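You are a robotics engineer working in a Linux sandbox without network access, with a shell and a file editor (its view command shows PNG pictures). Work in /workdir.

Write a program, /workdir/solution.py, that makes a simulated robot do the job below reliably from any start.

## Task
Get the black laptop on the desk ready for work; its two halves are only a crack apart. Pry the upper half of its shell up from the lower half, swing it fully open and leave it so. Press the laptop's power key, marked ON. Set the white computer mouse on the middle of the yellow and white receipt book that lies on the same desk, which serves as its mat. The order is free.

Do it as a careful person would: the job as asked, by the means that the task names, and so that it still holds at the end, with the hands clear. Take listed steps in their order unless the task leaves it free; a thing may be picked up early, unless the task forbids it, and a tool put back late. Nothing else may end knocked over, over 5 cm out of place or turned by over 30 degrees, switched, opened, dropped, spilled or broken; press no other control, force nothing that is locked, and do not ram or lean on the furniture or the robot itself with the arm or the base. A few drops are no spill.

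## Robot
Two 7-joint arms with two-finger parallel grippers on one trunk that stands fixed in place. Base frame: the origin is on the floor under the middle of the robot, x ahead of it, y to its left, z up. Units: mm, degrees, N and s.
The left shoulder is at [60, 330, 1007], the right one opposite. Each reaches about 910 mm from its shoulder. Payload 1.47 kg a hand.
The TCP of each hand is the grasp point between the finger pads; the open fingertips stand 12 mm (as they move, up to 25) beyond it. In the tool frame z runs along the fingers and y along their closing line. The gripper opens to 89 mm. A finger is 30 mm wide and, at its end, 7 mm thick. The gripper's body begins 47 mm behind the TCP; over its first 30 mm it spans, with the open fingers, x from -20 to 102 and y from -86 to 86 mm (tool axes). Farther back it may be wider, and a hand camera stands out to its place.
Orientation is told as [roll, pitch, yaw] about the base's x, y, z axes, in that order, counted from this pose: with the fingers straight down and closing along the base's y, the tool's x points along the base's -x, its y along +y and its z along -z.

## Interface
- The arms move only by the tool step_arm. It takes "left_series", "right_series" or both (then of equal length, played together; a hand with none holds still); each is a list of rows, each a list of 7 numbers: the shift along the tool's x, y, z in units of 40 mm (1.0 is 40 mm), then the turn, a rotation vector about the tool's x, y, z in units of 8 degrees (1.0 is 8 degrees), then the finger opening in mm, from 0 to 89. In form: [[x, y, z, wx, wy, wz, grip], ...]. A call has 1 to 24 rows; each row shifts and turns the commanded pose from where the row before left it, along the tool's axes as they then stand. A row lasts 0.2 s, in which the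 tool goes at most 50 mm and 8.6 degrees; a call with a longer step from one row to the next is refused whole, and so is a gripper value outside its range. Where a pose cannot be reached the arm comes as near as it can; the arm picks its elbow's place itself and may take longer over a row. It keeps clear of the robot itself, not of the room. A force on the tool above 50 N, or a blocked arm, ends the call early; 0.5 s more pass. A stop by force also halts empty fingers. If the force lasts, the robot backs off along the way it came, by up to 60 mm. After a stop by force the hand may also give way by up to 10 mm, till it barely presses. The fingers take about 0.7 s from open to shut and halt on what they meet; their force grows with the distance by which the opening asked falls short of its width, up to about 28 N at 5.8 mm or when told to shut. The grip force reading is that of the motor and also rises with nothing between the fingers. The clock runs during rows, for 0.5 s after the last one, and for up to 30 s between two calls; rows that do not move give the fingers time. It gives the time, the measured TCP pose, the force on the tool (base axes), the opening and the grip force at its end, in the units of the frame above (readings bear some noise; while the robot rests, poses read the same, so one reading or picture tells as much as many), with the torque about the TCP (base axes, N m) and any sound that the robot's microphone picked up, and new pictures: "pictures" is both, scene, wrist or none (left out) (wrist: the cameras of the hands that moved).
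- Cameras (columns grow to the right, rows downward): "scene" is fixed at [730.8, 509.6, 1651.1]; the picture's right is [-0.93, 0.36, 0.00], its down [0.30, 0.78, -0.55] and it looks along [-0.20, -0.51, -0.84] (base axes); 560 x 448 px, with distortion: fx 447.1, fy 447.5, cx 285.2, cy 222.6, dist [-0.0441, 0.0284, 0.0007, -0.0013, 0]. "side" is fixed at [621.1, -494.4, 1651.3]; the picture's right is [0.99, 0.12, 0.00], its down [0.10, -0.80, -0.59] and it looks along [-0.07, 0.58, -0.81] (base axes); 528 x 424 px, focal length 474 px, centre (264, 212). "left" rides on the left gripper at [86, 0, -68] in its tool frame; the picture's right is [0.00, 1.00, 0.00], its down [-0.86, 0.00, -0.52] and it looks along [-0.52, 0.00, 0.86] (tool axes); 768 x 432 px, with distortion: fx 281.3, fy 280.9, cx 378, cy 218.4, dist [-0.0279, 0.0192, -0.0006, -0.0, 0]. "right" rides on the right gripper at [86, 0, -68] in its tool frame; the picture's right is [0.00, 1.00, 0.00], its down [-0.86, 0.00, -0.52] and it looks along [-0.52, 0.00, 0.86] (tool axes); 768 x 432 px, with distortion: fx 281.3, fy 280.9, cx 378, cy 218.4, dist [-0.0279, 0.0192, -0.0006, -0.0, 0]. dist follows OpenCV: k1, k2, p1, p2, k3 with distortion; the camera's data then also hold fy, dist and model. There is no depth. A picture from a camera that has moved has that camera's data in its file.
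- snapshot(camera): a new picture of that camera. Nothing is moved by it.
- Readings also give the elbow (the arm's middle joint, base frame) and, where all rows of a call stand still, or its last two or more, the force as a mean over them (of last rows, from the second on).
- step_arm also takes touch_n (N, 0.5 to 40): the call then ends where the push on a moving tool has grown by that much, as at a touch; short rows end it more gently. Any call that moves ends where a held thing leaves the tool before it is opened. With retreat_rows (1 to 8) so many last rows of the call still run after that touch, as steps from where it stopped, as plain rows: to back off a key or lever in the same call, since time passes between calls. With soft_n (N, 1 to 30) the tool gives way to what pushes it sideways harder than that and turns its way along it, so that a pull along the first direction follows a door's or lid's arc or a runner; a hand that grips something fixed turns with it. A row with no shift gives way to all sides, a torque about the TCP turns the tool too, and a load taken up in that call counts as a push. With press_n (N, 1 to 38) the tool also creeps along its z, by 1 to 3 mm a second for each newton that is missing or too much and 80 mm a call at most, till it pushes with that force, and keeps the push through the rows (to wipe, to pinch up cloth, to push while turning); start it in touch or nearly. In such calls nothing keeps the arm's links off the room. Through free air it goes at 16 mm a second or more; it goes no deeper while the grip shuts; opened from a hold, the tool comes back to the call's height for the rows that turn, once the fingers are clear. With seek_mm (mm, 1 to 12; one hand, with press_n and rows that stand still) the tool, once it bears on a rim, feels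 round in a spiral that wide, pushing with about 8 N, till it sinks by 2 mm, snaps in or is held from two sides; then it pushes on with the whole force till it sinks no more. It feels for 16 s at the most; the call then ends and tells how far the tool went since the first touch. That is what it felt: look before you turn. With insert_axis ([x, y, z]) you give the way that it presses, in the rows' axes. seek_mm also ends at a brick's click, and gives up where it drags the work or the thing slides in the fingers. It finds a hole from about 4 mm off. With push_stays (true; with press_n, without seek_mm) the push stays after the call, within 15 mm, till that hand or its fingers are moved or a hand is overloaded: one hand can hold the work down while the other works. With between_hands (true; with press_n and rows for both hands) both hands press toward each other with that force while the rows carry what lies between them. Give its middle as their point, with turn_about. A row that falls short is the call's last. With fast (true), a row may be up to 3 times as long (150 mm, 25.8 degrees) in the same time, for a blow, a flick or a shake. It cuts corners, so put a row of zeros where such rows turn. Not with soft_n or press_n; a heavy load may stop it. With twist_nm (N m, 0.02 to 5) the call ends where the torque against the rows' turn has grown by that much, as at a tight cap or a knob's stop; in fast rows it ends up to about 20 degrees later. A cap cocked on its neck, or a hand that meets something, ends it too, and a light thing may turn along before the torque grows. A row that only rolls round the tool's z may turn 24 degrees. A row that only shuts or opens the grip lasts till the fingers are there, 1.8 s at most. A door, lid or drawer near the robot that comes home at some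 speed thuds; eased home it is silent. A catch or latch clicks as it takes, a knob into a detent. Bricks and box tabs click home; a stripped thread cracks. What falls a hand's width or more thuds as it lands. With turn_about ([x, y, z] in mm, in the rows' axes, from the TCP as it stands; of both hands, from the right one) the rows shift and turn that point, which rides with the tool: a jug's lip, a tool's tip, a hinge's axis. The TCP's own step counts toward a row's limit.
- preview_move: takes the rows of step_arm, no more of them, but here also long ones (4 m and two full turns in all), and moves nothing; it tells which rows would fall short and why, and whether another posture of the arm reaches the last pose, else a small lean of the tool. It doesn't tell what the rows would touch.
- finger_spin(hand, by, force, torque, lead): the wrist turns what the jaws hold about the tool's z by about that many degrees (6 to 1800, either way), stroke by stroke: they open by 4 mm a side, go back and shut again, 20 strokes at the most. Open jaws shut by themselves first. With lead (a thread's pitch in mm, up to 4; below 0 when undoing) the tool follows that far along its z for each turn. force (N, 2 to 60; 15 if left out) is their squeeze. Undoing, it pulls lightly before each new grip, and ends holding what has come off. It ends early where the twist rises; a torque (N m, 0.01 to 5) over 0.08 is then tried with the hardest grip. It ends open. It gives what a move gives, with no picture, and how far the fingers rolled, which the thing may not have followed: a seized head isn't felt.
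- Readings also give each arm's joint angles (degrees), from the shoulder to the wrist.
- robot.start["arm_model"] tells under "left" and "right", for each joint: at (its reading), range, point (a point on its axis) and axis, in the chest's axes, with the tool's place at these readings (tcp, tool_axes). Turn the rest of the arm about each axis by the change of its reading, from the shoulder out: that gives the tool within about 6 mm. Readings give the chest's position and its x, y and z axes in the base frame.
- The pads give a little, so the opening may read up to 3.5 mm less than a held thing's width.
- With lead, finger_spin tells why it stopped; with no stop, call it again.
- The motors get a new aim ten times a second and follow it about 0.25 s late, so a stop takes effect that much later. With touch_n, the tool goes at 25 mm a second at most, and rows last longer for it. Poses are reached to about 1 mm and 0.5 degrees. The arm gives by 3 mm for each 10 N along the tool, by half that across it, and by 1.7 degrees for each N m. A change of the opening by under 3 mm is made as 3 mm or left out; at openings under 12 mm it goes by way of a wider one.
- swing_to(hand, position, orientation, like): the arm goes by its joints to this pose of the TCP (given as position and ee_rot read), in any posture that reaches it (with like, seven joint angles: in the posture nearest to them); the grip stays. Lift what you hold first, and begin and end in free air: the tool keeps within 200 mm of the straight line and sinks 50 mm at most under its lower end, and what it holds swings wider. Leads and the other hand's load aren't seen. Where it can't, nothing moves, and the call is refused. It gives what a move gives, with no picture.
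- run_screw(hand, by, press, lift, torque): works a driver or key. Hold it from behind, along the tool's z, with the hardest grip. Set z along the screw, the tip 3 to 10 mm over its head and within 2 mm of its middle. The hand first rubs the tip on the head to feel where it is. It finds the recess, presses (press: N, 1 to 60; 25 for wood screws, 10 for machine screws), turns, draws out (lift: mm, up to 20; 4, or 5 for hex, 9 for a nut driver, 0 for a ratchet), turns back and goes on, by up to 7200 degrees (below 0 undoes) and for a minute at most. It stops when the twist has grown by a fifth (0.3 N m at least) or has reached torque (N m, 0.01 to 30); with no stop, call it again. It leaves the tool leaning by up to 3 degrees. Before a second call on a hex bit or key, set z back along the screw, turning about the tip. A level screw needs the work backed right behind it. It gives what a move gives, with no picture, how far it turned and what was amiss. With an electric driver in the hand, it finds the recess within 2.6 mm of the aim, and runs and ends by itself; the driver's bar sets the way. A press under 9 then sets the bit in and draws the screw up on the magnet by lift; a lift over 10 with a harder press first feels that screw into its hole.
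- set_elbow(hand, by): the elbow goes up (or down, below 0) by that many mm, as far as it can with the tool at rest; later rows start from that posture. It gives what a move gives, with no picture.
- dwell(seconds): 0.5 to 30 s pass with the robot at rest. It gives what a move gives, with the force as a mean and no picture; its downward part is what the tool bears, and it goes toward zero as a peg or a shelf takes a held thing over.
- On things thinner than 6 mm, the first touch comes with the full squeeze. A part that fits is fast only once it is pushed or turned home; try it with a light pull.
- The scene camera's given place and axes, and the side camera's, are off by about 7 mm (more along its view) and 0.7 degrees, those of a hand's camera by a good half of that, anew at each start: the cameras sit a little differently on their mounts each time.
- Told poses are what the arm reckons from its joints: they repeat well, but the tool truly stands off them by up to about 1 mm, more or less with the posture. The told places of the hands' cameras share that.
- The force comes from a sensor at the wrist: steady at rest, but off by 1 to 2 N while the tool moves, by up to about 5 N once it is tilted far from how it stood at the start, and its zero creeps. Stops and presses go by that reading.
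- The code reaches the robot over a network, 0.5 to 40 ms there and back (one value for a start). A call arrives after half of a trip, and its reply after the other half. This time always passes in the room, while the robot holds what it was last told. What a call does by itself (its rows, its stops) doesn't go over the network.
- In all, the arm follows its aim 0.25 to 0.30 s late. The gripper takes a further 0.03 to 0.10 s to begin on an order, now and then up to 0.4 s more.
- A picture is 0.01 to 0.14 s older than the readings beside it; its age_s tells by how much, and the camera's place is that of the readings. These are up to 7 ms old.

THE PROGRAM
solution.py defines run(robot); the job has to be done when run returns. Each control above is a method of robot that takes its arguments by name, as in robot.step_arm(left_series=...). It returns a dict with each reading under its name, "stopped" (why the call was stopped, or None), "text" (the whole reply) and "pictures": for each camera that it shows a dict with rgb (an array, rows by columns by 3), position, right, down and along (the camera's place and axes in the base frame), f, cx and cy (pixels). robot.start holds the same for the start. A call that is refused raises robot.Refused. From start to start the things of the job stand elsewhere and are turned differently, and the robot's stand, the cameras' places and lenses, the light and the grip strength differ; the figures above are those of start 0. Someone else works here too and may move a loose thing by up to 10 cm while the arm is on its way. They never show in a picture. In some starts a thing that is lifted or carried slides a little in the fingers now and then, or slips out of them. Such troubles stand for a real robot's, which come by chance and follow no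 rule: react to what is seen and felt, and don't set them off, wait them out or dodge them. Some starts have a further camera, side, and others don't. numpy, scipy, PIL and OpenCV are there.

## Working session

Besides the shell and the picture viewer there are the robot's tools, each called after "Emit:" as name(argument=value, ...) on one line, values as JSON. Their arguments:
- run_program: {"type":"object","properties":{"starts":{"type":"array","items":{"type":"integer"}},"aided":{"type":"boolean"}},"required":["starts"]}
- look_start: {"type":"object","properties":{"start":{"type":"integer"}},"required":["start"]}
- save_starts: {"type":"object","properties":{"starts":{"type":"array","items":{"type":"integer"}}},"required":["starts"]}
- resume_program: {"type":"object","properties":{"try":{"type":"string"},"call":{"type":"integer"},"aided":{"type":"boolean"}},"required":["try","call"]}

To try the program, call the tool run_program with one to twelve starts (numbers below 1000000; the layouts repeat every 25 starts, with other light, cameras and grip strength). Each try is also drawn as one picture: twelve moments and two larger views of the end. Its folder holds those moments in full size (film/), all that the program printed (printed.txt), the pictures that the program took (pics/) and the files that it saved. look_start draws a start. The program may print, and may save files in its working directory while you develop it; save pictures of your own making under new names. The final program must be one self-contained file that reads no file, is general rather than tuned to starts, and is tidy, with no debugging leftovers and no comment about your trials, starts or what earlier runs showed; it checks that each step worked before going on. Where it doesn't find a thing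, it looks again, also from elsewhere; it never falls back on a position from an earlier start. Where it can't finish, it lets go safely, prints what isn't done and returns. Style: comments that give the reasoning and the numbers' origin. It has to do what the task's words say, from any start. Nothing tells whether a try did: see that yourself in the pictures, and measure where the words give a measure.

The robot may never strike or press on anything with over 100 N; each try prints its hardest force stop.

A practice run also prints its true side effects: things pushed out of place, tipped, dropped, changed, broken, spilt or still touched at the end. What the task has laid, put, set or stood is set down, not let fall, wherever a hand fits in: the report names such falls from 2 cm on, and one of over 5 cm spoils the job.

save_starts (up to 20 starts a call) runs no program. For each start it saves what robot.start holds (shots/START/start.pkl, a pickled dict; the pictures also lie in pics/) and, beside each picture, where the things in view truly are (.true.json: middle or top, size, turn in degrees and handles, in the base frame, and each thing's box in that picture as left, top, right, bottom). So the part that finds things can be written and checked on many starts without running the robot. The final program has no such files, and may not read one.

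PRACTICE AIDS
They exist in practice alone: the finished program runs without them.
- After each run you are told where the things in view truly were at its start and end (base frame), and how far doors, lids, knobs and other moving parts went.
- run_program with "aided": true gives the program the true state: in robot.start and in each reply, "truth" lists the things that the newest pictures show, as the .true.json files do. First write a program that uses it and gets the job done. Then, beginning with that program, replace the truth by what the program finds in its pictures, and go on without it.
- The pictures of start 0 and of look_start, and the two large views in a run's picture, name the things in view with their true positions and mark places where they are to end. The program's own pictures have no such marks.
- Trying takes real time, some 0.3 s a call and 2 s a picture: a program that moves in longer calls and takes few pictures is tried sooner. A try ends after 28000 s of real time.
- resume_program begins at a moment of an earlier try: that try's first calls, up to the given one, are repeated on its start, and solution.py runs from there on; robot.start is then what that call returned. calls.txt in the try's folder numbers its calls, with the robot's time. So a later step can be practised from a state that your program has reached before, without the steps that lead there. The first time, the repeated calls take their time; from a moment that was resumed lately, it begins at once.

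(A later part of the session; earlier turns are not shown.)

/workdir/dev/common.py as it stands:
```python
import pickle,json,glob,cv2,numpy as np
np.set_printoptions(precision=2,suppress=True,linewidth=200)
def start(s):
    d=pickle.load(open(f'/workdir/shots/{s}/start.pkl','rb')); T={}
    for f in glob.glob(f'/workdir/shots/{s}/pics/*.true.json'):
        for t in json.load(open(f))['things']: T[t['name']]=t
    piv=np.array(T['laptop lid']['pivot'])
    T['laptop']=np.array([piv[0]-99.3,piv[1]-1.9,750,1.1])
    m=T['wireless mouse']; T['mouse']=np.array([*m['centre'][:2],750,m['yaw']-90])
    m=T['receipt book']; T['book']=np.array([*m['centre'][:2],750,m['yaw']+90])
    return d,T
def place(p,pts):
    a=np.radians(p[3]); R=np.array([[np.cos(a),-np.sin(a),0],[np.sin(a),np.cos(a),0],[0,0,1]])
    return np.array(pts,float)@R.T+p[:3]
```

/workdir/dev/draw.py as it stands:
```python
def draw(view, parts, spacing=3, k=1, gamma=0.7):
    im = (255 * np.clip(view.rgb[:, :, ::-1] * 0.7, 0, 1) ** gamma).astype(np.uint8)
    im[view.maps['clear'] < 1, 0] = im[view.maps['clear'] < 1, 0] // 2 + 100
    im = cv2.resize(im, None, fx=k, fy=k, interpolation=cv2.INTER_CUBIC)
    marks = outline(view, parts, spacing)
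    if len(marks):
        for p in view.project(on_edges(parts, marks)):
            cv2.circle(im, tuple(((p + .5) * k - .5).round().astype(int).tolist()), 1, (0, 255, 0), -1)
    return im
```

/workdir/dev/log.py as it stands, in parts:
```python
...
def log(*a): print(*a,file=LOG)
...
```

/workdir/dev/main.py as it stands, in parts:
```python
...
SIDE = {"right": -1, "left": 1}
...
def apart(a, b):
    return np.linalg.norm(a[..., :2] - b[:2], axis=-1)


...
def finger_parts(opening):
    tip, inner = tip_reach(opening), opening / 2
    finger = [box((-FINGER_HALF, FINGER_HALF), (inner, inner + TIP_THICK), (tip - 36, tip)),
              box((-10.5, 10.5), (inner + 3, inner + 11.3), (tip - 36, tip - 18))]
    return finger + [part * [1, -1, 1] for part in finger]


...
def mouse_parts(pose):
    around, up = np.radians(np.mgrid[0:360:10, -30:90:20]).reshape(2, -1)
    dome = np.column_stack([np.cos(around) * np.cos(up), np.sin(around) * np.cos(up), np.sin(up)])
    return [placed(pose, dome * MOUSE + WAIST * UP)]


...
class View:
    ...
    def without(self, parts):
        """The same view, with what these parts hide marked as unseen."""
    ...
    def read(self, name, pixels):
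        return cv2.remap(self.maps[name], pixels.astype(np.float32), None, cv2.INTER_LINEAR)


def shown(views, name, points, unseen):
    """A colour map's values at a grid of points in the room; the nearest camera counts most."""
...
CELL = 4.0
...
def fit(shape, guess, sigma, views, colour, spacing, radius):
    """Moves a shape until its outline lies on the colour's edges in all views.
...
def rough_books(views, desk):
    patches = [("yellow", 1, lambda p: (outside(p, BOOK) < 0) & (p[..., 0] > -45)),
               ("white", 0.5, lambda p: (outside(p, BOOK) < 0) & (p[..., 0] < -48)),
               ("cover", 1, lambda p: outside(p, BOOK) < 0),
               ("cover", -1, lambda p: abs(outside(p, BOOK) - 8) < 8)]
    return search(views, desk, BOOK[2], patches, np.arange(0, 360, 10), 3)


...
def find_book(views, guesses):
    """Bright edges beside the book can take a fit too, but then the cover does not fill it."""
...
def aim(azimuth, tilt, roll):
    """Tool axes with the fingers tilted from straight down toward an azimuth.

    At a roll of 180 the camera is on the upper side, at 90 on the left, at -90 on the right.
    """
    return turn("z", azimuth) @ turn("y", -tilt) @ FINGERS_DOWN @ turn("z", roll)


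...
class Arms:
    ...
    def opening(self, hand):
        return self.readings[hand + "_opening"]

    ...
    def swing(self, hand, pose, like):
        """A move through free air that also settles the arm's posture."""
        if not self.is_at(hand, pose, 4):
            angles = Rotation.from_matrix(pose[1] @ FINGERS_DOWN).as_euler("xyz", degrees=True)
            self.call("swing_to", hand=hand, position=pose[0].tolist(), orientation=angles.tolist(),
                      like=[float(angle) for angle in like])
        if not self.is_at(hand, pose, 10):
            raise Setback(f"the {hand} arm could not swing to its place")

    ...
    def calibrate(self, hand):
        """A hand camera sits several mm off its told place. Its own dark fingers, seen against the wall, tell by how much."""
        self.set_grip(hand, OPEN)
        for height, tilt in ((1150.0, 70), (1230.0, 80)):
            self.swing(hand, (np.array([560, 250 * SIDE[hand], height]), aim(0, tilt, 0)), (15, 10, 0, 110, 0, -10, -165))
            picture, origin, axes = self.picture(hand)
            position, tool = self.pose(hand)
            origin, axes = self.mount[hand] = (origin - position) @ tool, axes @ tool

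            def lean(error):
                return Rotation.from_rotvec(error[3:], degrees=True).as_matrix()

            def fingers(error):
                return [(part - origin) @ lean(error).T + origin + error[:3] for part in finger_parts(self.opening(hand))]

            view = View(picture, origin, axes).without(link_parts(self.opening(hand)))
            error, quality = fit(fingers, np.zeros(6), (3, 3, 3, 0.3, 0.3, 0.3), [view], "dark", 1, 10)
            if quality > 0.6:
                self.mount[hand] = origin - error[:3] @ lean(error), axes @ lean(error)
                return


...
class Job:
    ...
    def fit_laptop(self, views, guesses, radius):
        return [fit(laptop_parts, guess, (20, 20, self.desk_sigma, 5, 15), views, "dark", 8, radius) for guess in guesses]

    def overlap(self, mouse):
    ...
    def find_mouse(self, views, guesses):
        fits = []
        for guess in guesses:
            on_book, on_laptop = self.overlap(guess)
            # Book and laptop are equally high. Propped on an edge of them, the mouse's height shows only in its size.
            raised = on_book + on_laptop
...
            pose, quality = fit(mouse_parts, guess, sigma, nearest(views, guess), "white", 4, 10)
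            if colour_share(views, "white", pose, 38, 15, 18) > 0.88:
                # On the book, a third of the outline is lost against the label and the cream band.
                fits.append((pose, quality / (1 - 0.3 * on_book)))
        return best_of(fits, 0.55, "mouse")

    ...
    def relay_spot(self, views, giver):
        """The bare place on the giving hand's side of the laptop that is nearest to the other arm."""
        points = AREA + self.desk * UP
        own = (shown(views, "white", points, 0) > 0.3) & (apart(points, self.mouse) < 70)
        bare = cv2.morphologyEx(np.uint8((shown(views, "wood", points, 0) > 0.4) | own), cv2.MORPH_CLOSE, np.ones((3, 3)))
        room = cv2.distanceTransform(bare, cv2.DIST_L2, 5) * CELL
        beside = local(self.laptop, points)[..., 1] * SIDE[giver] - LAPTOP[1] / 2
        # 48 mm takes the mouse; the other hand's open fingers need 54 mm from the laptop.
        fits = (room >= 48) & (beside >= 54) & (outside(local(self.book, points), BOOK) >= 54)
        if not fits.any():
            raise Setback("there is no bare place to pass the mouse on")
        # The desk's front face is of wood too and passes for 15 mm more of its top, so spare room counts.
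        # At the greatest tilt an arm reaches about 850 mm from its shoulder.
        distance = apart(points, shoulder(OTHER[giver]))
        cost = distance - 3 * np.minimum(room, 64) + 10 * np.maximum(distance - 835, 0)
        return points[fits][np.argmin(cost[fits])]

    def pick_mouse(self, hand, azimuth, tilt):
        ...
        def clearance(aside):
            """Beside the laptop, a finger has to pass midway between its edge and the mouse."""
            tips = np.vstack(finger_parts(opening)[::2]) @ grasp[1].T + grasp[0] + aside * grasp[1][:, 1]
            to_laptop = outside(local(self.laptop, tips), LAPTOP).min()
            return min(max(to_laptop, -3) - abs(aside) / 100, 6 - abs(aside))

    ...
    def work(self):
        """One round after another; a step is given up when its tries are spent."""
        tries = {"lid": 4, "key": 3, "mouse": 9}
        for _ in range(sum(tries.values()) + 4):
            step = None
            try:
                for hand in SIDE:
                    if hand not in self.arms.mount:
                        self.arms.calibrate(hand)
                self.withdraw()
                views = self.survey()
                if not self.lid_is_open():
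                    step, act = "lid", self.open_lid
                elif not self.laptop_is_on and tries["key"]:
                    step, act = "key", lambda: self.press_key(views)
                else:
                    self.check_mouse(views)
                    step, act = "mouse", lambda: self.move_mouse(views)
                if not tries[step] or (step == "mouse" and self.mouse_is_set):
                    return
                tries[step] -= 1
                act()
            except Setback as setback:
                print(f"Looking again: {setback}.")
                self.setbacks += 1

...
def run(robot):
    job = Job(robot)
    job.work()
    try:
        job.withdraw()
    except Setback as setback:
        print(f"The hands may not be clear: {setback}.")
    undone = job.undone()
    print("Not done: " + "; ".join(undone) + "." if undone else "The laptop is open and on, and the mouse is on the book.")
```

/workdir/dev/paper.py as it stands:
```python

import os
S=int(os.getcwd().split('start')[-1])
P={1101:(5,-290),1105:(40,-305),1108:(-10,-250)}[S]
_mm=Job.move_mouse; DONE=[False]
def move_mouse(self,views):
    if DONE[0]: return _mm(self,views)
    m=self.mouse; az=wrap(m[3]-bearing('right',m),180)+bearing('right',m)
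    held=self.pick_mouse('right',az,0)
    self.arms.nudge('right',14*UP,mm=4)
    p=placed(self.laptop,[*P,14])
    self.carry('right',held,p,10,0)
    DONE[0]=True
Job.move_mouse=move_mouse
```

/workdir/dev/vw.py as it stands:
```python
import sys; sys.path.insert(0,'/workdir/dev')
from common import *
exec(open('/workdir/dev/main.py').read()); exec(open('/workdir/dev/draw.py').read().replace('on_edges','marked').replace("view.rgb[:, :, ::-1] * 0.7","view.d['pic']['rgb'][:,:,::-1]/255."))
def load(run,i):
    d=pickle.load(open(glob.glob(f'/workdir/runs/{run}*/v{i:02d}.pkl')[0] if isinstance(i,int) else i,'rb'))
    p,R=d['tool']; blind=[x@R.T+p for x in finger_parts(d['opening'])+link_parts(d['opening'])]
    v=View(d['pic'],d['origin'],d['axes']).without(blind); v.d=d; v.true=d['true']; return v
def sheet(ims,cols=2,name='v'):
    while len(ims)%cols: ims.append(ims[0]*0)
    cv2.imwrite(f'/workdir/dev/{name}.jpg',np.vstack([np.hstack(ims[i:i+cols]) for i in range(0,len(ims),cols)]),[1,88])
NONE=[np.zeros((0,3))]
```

```bash
cd /workdir && sed -i 's/return best_of(fits, 0.55, "mouse")/return best_of(fits, 0.5, "mouse")/' dev/main.py && python - <<'E'
exec(open('dev/vw.py').read())
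import re
Q=[0]
def best_of(fits,least,name): Q[0]=sorted(fits,key=lambda f:-f[1])
for d in sorted(glob.glob('/workdir/runs/01[2-9]_*')):
    L=[l for l in open(d+'/log.txt') if l.startswith('v')]
    held={l.split()[0] for l in L if l.split()[1]=='held'}
    for l in L:
        if l.split()[1]=='book' and l.split()[0] in held:
            v=load(0,f'{d}/{l.split()[0]}.pkl'); T=v.true
            w=[v.without(mouse_parts(T['mouse']))]; find_book(w,[T['book']+[2,2,0,1]]+rough_books(w,750.))
            r=[(round(float(apart(p,T['book'])),1),round(float(q),2)) for p,q in Q[0]]
            if any(a>9 and q>r[0][1]-0.3 for a,q in r): print(d[14:],l.split()[0],r)
E
```

```text
012_start11 v18 [(10.2, 0.8), (0.9, 0.61), (35.6, 0.13), (54.2, 0.03)]
012_start11 v19 [(9.9, 0.78), (0.9, 0.64), (30.7, 0.09), (54.7, 0.03)]
013_start6 v18 [(9.5, 0.8), (0.8, 0.76), (30.8, 0.06), (53.2, 0.03)]
019_start1108 v29 [(1.0, 0.94), (10.8, 0.89), (36.2, 0.04)]
```

```bash
cd /workdir && cat dev/main.py dev/log.py dev/paper.py > solution.py && awk 'length>120{print FILENAME": "FNR": "length}' dev/main.py; python -m pyflakes dev/main.py 2>&1 | head
```

```text
dev/main.py: 529: 126
dev/main.py: 532: 122
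dev/main.py: 541: 122
dev/main.py: 587: 122
dev/main.py: 729: 122
dev/main.py: 911: 123
python3.13: No module named pyflakes
```

Emit:
run_program(starts=[1101,1105], aided=true)

```text
start 1101: the program ran to its end; ended at 211 s after 142 calls; force stops 0; side effects: none; picture: runs/020_start1101/film.png
truly, at the start (base frame, mm): laptop lid middle [668.0, -14.0, 784.0], turned to 10.0 degrees (shut 0.0, open 95.0); wireless mouse middle [605.0, -292.0, 760.0], turned 8.0 degrees; receipt book middle [610.0, 248.0, 755.0], turned -94.0 degrees
truly, at the end (base frame, mm): laptop lid middle [786.0, -5.0, 866.0], turned to 95.0 degrees (shut 0.0, open 95.0); laptop power key middle [761.0, -127.0, 760.0], slid to -0.0 (shut 0.0, open 2.0); wireless mouse middle [609.0, 247.0, 770.0], turned 136.0 degrees; receipt book middle [610.0, 248.0, 755.0], turned -94.0 degrees; left mouse button middle [619.0, 274.0, 785.0], slid to -0.0 (shut 0.0, open 2.0); laptop z key middle [677.0, 77.0, 760.0], slid to -0.0 (shut 0.0, open 2.0); printer power key middle [711.0, 396.0, 864.0], slid to -0.0 (shut 0.0, open 2.0); laptop x key middle [678.0, 56.0, 760.0], slid to -0.0 (shut 0.0, open 2.0); laptop a key middle [697.0, 84.0, 760.0], slid to -0.0 (shut 0.0, open 2.0); laptop space key middle [643.0, -13.0, 760.0], slid to -0.0 (shut 0.0, open 2.0); laptop m key middle [684.0, -46.0, 760.0], slid to -0.0 (shut 0.0, open 2.0); laptop l key middle [706.0, -80.0, 760.0], slid to -0.0 (shut 0.0, open 2.0); laptop s key middle [698.0, 63.0, 760.0], slid to -0.0 (shut 0.0, open 2.0); laptop c key middle [679.0, 36.0, 760.0], slid to -0.0 (shut 0.0, open 2.0); laptop q key middle [717.0, 91.0, 760.0], slid to -0.0 (shut 0.0, open 2.0); laptop k key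 middle [705.0, -59.0, 760.0], slid to -0.0 (shut 0.0, open 2.0)
truly, parts that move: laptop lid turns from 0 (shut) to 95 (open) degrees: 10 at the start, 9.8 to 95 on the way, 95 at the end; left mouse button slides from 0 (shut) to 2 (open) mm: -0 at the start, -0 to -0 on the way, -0 at the end; computer power key slides from 0 (shut) to 2 (open) mm: -0 at the start, -0 to -0 on the way, -0 at the end; computer screen turns from -6 (shut) to 8 (open) degrees: -0 at the start, -0 to -0 on the way, -0 at the end; printer power key slides from 0 (shut) to 2 (open) mm: -0 at the start, -0 to -0 on the way, -0 at the end; printer copy key slides from 0 (shut) to 2 (open) mm: -0 at the start, -0 to -0 on the way, -0 at the end; printer test page key slides from 0 (shut) to 2 (open) mm: -0 at the start, -0 to -0 on the way, -0 at the end; printer head cleaning key slides from 0 (shut) to 2 (open) mm: -0 at the start, -0 to -0 on the way, -0 at the end
The laptop is open and on, and the mouse is on the book.

start 1105: the program ran to its end; ended at 216 s after 141 calls; force stops 0; side effects: none; picture: runs/020_start1105/film.png
truly, at the start (base frame, mm): laptop lid middle [718.0, -14.0, 784.0], turned to 10.0 degrees (shut 0.0, open 95.0); wireless mouse middle [660.0, -265.0, 760.0], turned -12.0 degrees; receipt book middle [710.0, 235.0, 755.0], turned 0.0 degrees
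truly, at the end (base frame, mm): laptop lid middle [832.0, -9.0, 866.0], turned to 95.0 degrees (shut 0.0, open 95.0); laptop power key middle [805.0, -130.0, 760.0], slid to -0.0 (shut 0.0, open 2.0); wireless mouse middle [707.0, 235.0, 770.0], turned -50.0 degrees; receipt book middle [710.0, 235.0, 755.0], turned 0.0 degrees; left mouse button middle [695.0, 208.0, 784.0], slid to -0.0 (shut 0.0, open 2.0); laptop z key middle [725.0, 75.0, 760.0], slid to -0.0 (shut 0.0, open 2.0); laptop space key middle [689.0, -14.0, 760.0], slid to -0.0 (shut 0.0, open 2.0); laptop x key middle [726.0, 55.0, 760.0], slid to -0.0 (shut 0.0, open 2.0); laptop a key middle [745.0, 82.0, 760.0], slid to -0.0 (shut 0.0, open 2.0); laptop m key middle [729.0, -48.0, 760.0], slid to -0.0 (shut 0.0, open 2.0); printer power key middle [761.0, 396.0, 864.0], slid to -0.0 (shut 0.0, open 2.0); laptop l key middle [751.0, -82.0, 760.0], slid to -0.0 (shut 0.0, open 2.0); laptop c key middle [727.0, 34.0, 760.0], slid to -0.0 (shut 0.0, open 2.0); laptop s key middle [746.0, 62.0, 760.0], slid to -0.0 (shut 0.0, open 2.0); laptop n key middle [729.0, -27.0, 760.0], slid to -0.0 (shut 0.0, open 2.0); laptop k key middle [750.0, -61.0, 760.0], slid to -0.0 (shut 0.0, open 2.0)
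truly, parts that move: laptop lid turns from 0 (shut) to 95 (open) degrees: 10 at the start, 9.8 to 95 on the way, 95 at the end; left mouse button slides from 0 (shut) to 2 (open) mm: -0 at the start, -0 to -0 on the way, -0 at the end; computer power key slides from 0 (shut) to 2 (open) mm: -0 at the start, -0 to -0 on the way, -0 at the end; computer screen turns from -6 (shut) to 8 (open) degrees: -0 at the start, -0 to -0 on the way, -0 at the end; printer power key slides from 0 (shut) to 2 (open) mm: -0 at the start, -0 to -0 on the way, -0 at the end; printer copy key slides from 0 (shut) to 2 (open) mm: -0 at the start, -0 to -0 on the way, -0 at the end; printer test page key slides from 0 (shut) to 2 (open) mm: -0 at the start, -0 to -0 on the way, -0 at the end; printer head cleaning key slides from 0 (shut) to 2 (open) mm: -0 at the start, -0 to -0 on the way, -0 at the end
The laptop is open and on, and the mouse is on the book.
```

```bash
cd /workdir && python - <<'E'
s=open('dev/main.py').read()
def rep(old,new):
    global s
    assert s.count(old)==1,old
    s=s.replace(old,new)
rep('''        """A hand camera sits several mm off its told place. Its own dark fingers, seen against the wall, tell by how much."""
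''','''        """A hand camera sits several mm off its told place. The dark fingers, seen against the wall, tell how."""
''')
rep('''            self.swing(hand, (np.array([560, 250 * SIDE[hand], height]), aim(0, tilt, 0)), (15, 10, 0, 110, 0, -10, -165))
''','''            raised = np.array([560, 250 * SIDE[hand], height]), aim(0, tilt, 0)
            self.swing(hand, raised, (15, 10, 0, 110, 0, -10, -165))
''')
rep('''                return [(part - origin) @ lean(error).T + origin + error[:3] for part in finger_parts(self.opening(hand))]
''','''                parts = finger_parts(self.opening(hand))
                return [(part - origin) @ lean(error).T + origin + error[:3] for part in parts]
''')
rep('''        return [fit(laptop_parts, guess, (20, 20, self.desk_sigma, 5, 15), views, "dark", 8, radius) for guess in guesses]
''','''        sigma = (20, 20, self.desk_sigma, 5, 15)
        return [fit(laptop_parts, guess, sigma, views, "dark", 8, radius) for guess in guesses]
''')
rep('''        bare = cv2.morphologyEx(np.uint8((shown(views, "wood", points, 0) > 0.4) | own), cv2.MORPH_CLOSE, np.ones((3, 3)))
        room = cv2.distanceTransform(bare, cv2.DIST_L2, 5) * CELL
''','''        bare = np.uint8((shown(views, "wood", points, 0) > 0.4) | own)
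        room = cv2.distanceTransform(cv2.morphologyEx(bare, cv2.MORPH_CLOSE, np.ones((3, 3))), cv2.DIST_L2, 5) * CELL
''')
rep('''    print("Not done: " + "; ".join(undone) + "." if undone else "The laptop is open and on, and the mouse is on the book.")
''','''    if undone:
        print(f"Not done: {'; '.join(undone)}.")
    else:
        print("The laptop is open and on, and the mouse is on the book.")
''')
rep('''            """Beside the laptop, a finger has to pass midway between its edge and the mouse."""
''','''            """Beside the laptop, a finger passes midway between its edge and the mouse; over it, no shift helps."""
''')
rep('''        """A move through free air that also settles the arm's posture."""
''','''        """A move through free air. like gives rough joint angles from which the moves that follow stay in range."""
''')
rep('''        for _ in range(sum(tries.values()) + 4):
''','''        for _ in range(sum(tries.values()) + 4):  # some rounds only look
''')
open('dev/main.py','w').write(s)
E
awk 'length>120{print FILENAME": "FNR": "length}' dev/main.py; sed -n 548,625p dev/main.py; sed -n 742,835p dev/main.py
python - <<'E'
import ast
src=open('/workdir/dev/main.py').read(); t=ast.parse(src)
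import re
for n in ast.walk(t):
    if isinstance(n,(ast.FunctionDef,ast.ClassDef)) and len(re.findall(r'\b'+n.name+r'\b',src))<2: print('unused',n.name)
for n in t.body:
    if isinstance(n,ast.Assign):
        for x in ast.walk(n.targets[0]):
            if isinstance(x,ast.Name) and len(re.findall(r'\b'+x.id+r'\b',src))<2: print('unused',x.id)
print(re.findall(r'truth|open\(|pickle|trial|start \d|debug',src))
E
```

```text
                self.mount[hand] = origin - error[:3] @ lean(error), axes @ lean(error)
                return


# ------------------------------------------------------------------- the job

# Places (x, distance aside, z, tilt) from which the hands survey the desk; after a setback the next is used.
LOOKOUTS = ((500, 190, 985, 56), (470, 290, 1020, 53), (530, 150, 1010, 52))
ON_MIDDLE = 10.0  # a tenth of the book's width
MOVED = 15.0  # more than two looks at a resting thing differ by


class Job:
    def __init__(self, robot):
        self.arms = Arms(robot)
        self.desk, self.desk_sigma = DESK, 5.0
        self.laptop = self.book = self.mouse = None
        self.lid_met_stop = self.key_pressed = self.laptop_is_on = self.mouse_is_set = False
        self.setbacks = 0
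        self.busy = set()  # the hands that are down among the things

    # ---- looking

    def to_lookout(self, hand):
        x, aside, z, tilt = LOOKOUTS[self.setbacks % len(LOOKOUTS)]
        pose = np.array([x, aside * SIDE[hand], z], float), aim(-8 * SIDE[hand], tilt, 180)
        self.arms.swing(hand, pose, (0, -15, 15, 155, -10, 0, 15))

    def survey(self):
        for hand in SIDE:
            self.to_lookout(hand)
            self.arms.set_grip(hand, OPEN)
        views = [self.arms.look(hand) for hand in SIDE]
        # An open laptop's lower half has the outline of a shut one; the letters on its keys give it away.
        fits = self.fit_laptop(views, rough_laptops(views, self.desk), 25)
        fits = [(pose, quality) for pose, quality in fits if pose[4] > 60 or not shows_letters(views, pose)]
        self.laptop = best_of(fits, 0.35, "laptop")  # half the outline is lost where the lid stands before dark things
        self.laptop_is_on = self.key_pressed and shows_letters(views, self.laptop)
        return views

    def fit_laptop(self, views, guesses, radius):
        sigma = (20, 20, self.desk_sigma, 5, 15)
        return [fit(laptop_parts, guess, sigma, views, "dark", 8, radius) for guess in guesses]

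    def overlap(self, mouse):
        """The shares of a mouse that are over the book and over the laptop, with 8 mm for the error of a guess."""
        points = mouse_parts(mouse)[0]
        return [np.mean(outside(local(pose, points), size) < 8)
                for pose, size in ((self.book, BOOK), (self.laptop, LAPTOP))]

    def find_mouse(self, views, guesses):
        fits = []
        for guess in guesses:
            on_book, on_laptop = self.overlap(guess)
            # Book and laptop are equally high. Propped on an edge of them, the mouse's height shows only in its size.
            raised = on_book + on_laptop
            guess = np.array([*guess[:2], self.desk + BOOK[2] * min(2 * raised, 1), guess[3]])
            sigma = (10, 10, 3 if 0 < raised < 0.9 else 0.1, 15)
            pose, quality = fit(mouse_parts, guess, sigma, nearest(views, guess), "white", 4, 10)
            if colour_share(views, "white", pose, 38, 15, 18) > 0.88:
                # On the book, a third of the outline is lost against the label and the cream band.
                fits.append((pose, quality / (1 - 0.3 * on_book)))
        return best_of(fits, 0.5, "mouse")

    # ---- the lid

    def holding_pose(self):
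        """On the palm rest left of the touchpad, 16 mm in: the sloping fingers still fit under the lid."""
        point = placed(self.laptop, [16 - LAPTOP[0] / 2, 65, LAPTOP[2]])
        return edge_at(point, aim(self.laptop[3] - 20, 60, 90), -1)

    def prying_pose(self, angle):
        """Under the lid, 24 mm from its edge and 105 mm beside the holding hand, the least that clears it.

        The fingers start sloped to keep the hand off the desk, and flatten so the lid rides on their tips.
        """
        point = placed(self.laptop, HINGE + turn("y", angle) @ [24 - LID[0], -40, 0])
        azimuth, tilt = np.interp(angle, (30, 70), (20, 8)), np.interp(angle, (5, 30), (68, 84))
        cost = distance - 3 * np.minimum(room, 64) + 10 * np.maximum(distance - 835, 0)
        return points[fits][np.argmin(cost[fits])]

    def pick_mouse(self, hand, azimuth, tilt):
        """Returns the place of the mouse's underside in the tool frame."""
        arms, other, opening = self.arms, OTHER[hand], 2 * MOUSE[1] + 12
        arms.swing(other, (np.array([450.0, 430 * SIDE[other], 1000]), aim(0, 40, 180)), (0, -40, -15, 160, 0, 20, -20))
        grasp = grasp_pose(self.mouse, azimuth, tilt)
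        arms.swing(hand, shifted(grasp, [-40, 0, 80] - 80 * grasp[1][:, 2]),
                   (-SIDE[hand] * bearing(hand, self.mouse), 30, 0, 110, 0, 20, 0))
        self.busy.add(hand)
        arms.set_grip(hand, opening)
        for distance in (75, 32):  # at the nearer look, the fingertips are just above the mouse's back
            arms.go(hand, shifted(grasp, 12 * UP - distance * grasp[1][:, 2]), mm=15)
            before, self.mouse = self.mouse, self.find_mouse([arms.look(hand)], [self.mouse])
            if apart(self.mouse, before) > MOVED:
                raise Setback("the mouse has been moved")
            azimuth += wrap(self.mouse[3] - azimuth, 180)
            grasp = grasp_pose(self.mouse, azimuth, tilt)

        def clearance(aside):
            """Beside the laptop, a finger passes midway between its edge and the mouse; over it, no shift helps."""
            tips = np.vstack(finger_parts(opening)[::2]) @ grasp[1].T + grasp[0] + aside * grasp[1][:, 1]
            to_laptop = outside(local(self.laptop, tips), LAPTOP).min()
            return min(max(to_laptop, -3) - abs(aside) / 100, 6 - abs(aside))

        entry = shifted(grasp, max(np.linspace(-4, 4, 17), key=clearance) * grasp[1][:, 1])
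        arms.go(hand, shifted(entry, 27 * UP), mm=5, touch_n=4)
        if arms.move(hand, entry, mm=3, touch_n=4):
            # A finger that stands on an edge comes off it when the jaws close up to the mouse.
            arms.nudge(hand, 3 * UP)
            arms.set_grip(hand, 2 * MOUSE[1] + 4)
            if arms.move(hand, grasp, mm=2, touch_n=4):
                arms.nudge(hand, 1.5 * UP)  # if it stays on the edge, it can still reach the waist from there
            if not arms.is_at(hand, grasp, 12):
                raise Setback("a finger came down on something")
        arms.set_grip(hand, 2 * MOUSE[1] - 8)
        if not self.holds_mouse(hand):
            raise Setback("the fingers did not close on the mouse")
        position, axes = arms.pose(hand)
        return (self.mouse[:3] - position) @ axes * [1, 0, 1]  # the jaws have centred it

    def holds_mouse(self, hand):
        return self.arms.grip[hand] < 2 * MOUSE[1] - 6 < self.arms.opening(hand)

    def carry(self, hand, held, point, azimuth, tilt):
        """Brings the mouse's underside to a point, and returns a view from there and where it sits in the hand."""
        arms, axes = self.arms, aim(azimuth, tilt, 180)
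        pose = point - axes @ held, axes
        for lift in (0, 8, 16):  # a mouse that has slid down in the fingers may bump an edge
            if not self.holds_mouse(hand) or not arms.move(hand, shifted(pose, lift * UP), mm=5, touch_n=5):
                break
            arms.nudge(hand, 8 * UP, mm=4)
        view = arms.look(hand)
        if not self.holds_mouse(hand):
            raise Setback("the mouse slipped out of the fingers")
        if not arms.is_at(hand, shifted(pose, lift * UP), 6):
            raise Setback("the mouse was held up on its way")
        position, axes = arms.pose(hand)
        seen, quality = fit(mouse_parts, [*(position + axes @ held), azimuth], (8, 8, 2, 3), [view], "white", 3, 12)
        if quality > 0.6:  # otherwise the book's label hides its ends, and the last reading stands
            held = (seen[:3] - position) @ axes
        self.mouse = np.append(position + axes @ held, azimuth)
        return view, held

    def move_mouse(self, views):
        """Takes the mouse to the book or, where one arm cannot reach both, to a place where the other takes over."""
        hand, azimuth, tilt, to_book = self.choose_grasp()
        goal = self.book[:3] + BOOK[2] * UP if to_book else self.relay_spot(views, hand)
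        # Any way past the laptop leads along its palm rest, so that the mouse cannot fall on a key.
        edge = LAPTOP[1] / 2 + 35
        ends = np.clip([local(self.laptop, point[:3])[1] for point in (self.mouse, goal)], -edge, edge)
        lane = [placed(self.laptop, [PALM_REST, y, LAPTOP[2]]) for y in np.linspace(*ends, 3) if np.ptp(ends) > 0]
        height = max(point[2] for point in [self.mouse, goal, *lane]) + 14  # low, as it may slip out

        def heading(point):
            """In line with the arm that puts it on the book."""
            if to_book:
                return bearing(hand, point)
            wanted = azimuth + wrap(bearing(OTHER[hand], point) - azimuth, 180)
            return np.clip(wanted, *bearing(hand, point) + np.array([-1, 1]) * (20 if tilt else 150))

        held = self.pick_mouse(hand, azimuth, tilt)
        self.arms.nudge(hand, (height - self.mouse[2]) * UP, mm=4)
        for point in lane:
            _, held = self.carry(hand, held, np.append(point[:2], height), heading(point), tilt)
        for _ in range(4):
            view, held = self.carry(hand, held, np.append(goal[:2], height), heading(goal), tilt)
            if to_book:
                around = [view.without(mouse_parts(self.mouse))]
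                seen = find_book(around, [self.book] + rough_books(around, self.desk))
                if apart(seen, self.book) > MOVED:  # half hidden, it is seen less exactly than in the survey
                    self.book, goal = seen, seen[:3] + BOOK[2] * UP
            if apart(self.mouse, goal) < 3:
['open(', 'open(', 'open(']
```

```bash
cd /workdir && cp dev/main.py solution.py && python -c "import ast;ast.parse(open('solution.py').read())" && md5sum solution.py && wc -l solution.py
```

```text
45f364d53e4132d2e8184e7dbb7203c9  solution.py
917 solution.py
```

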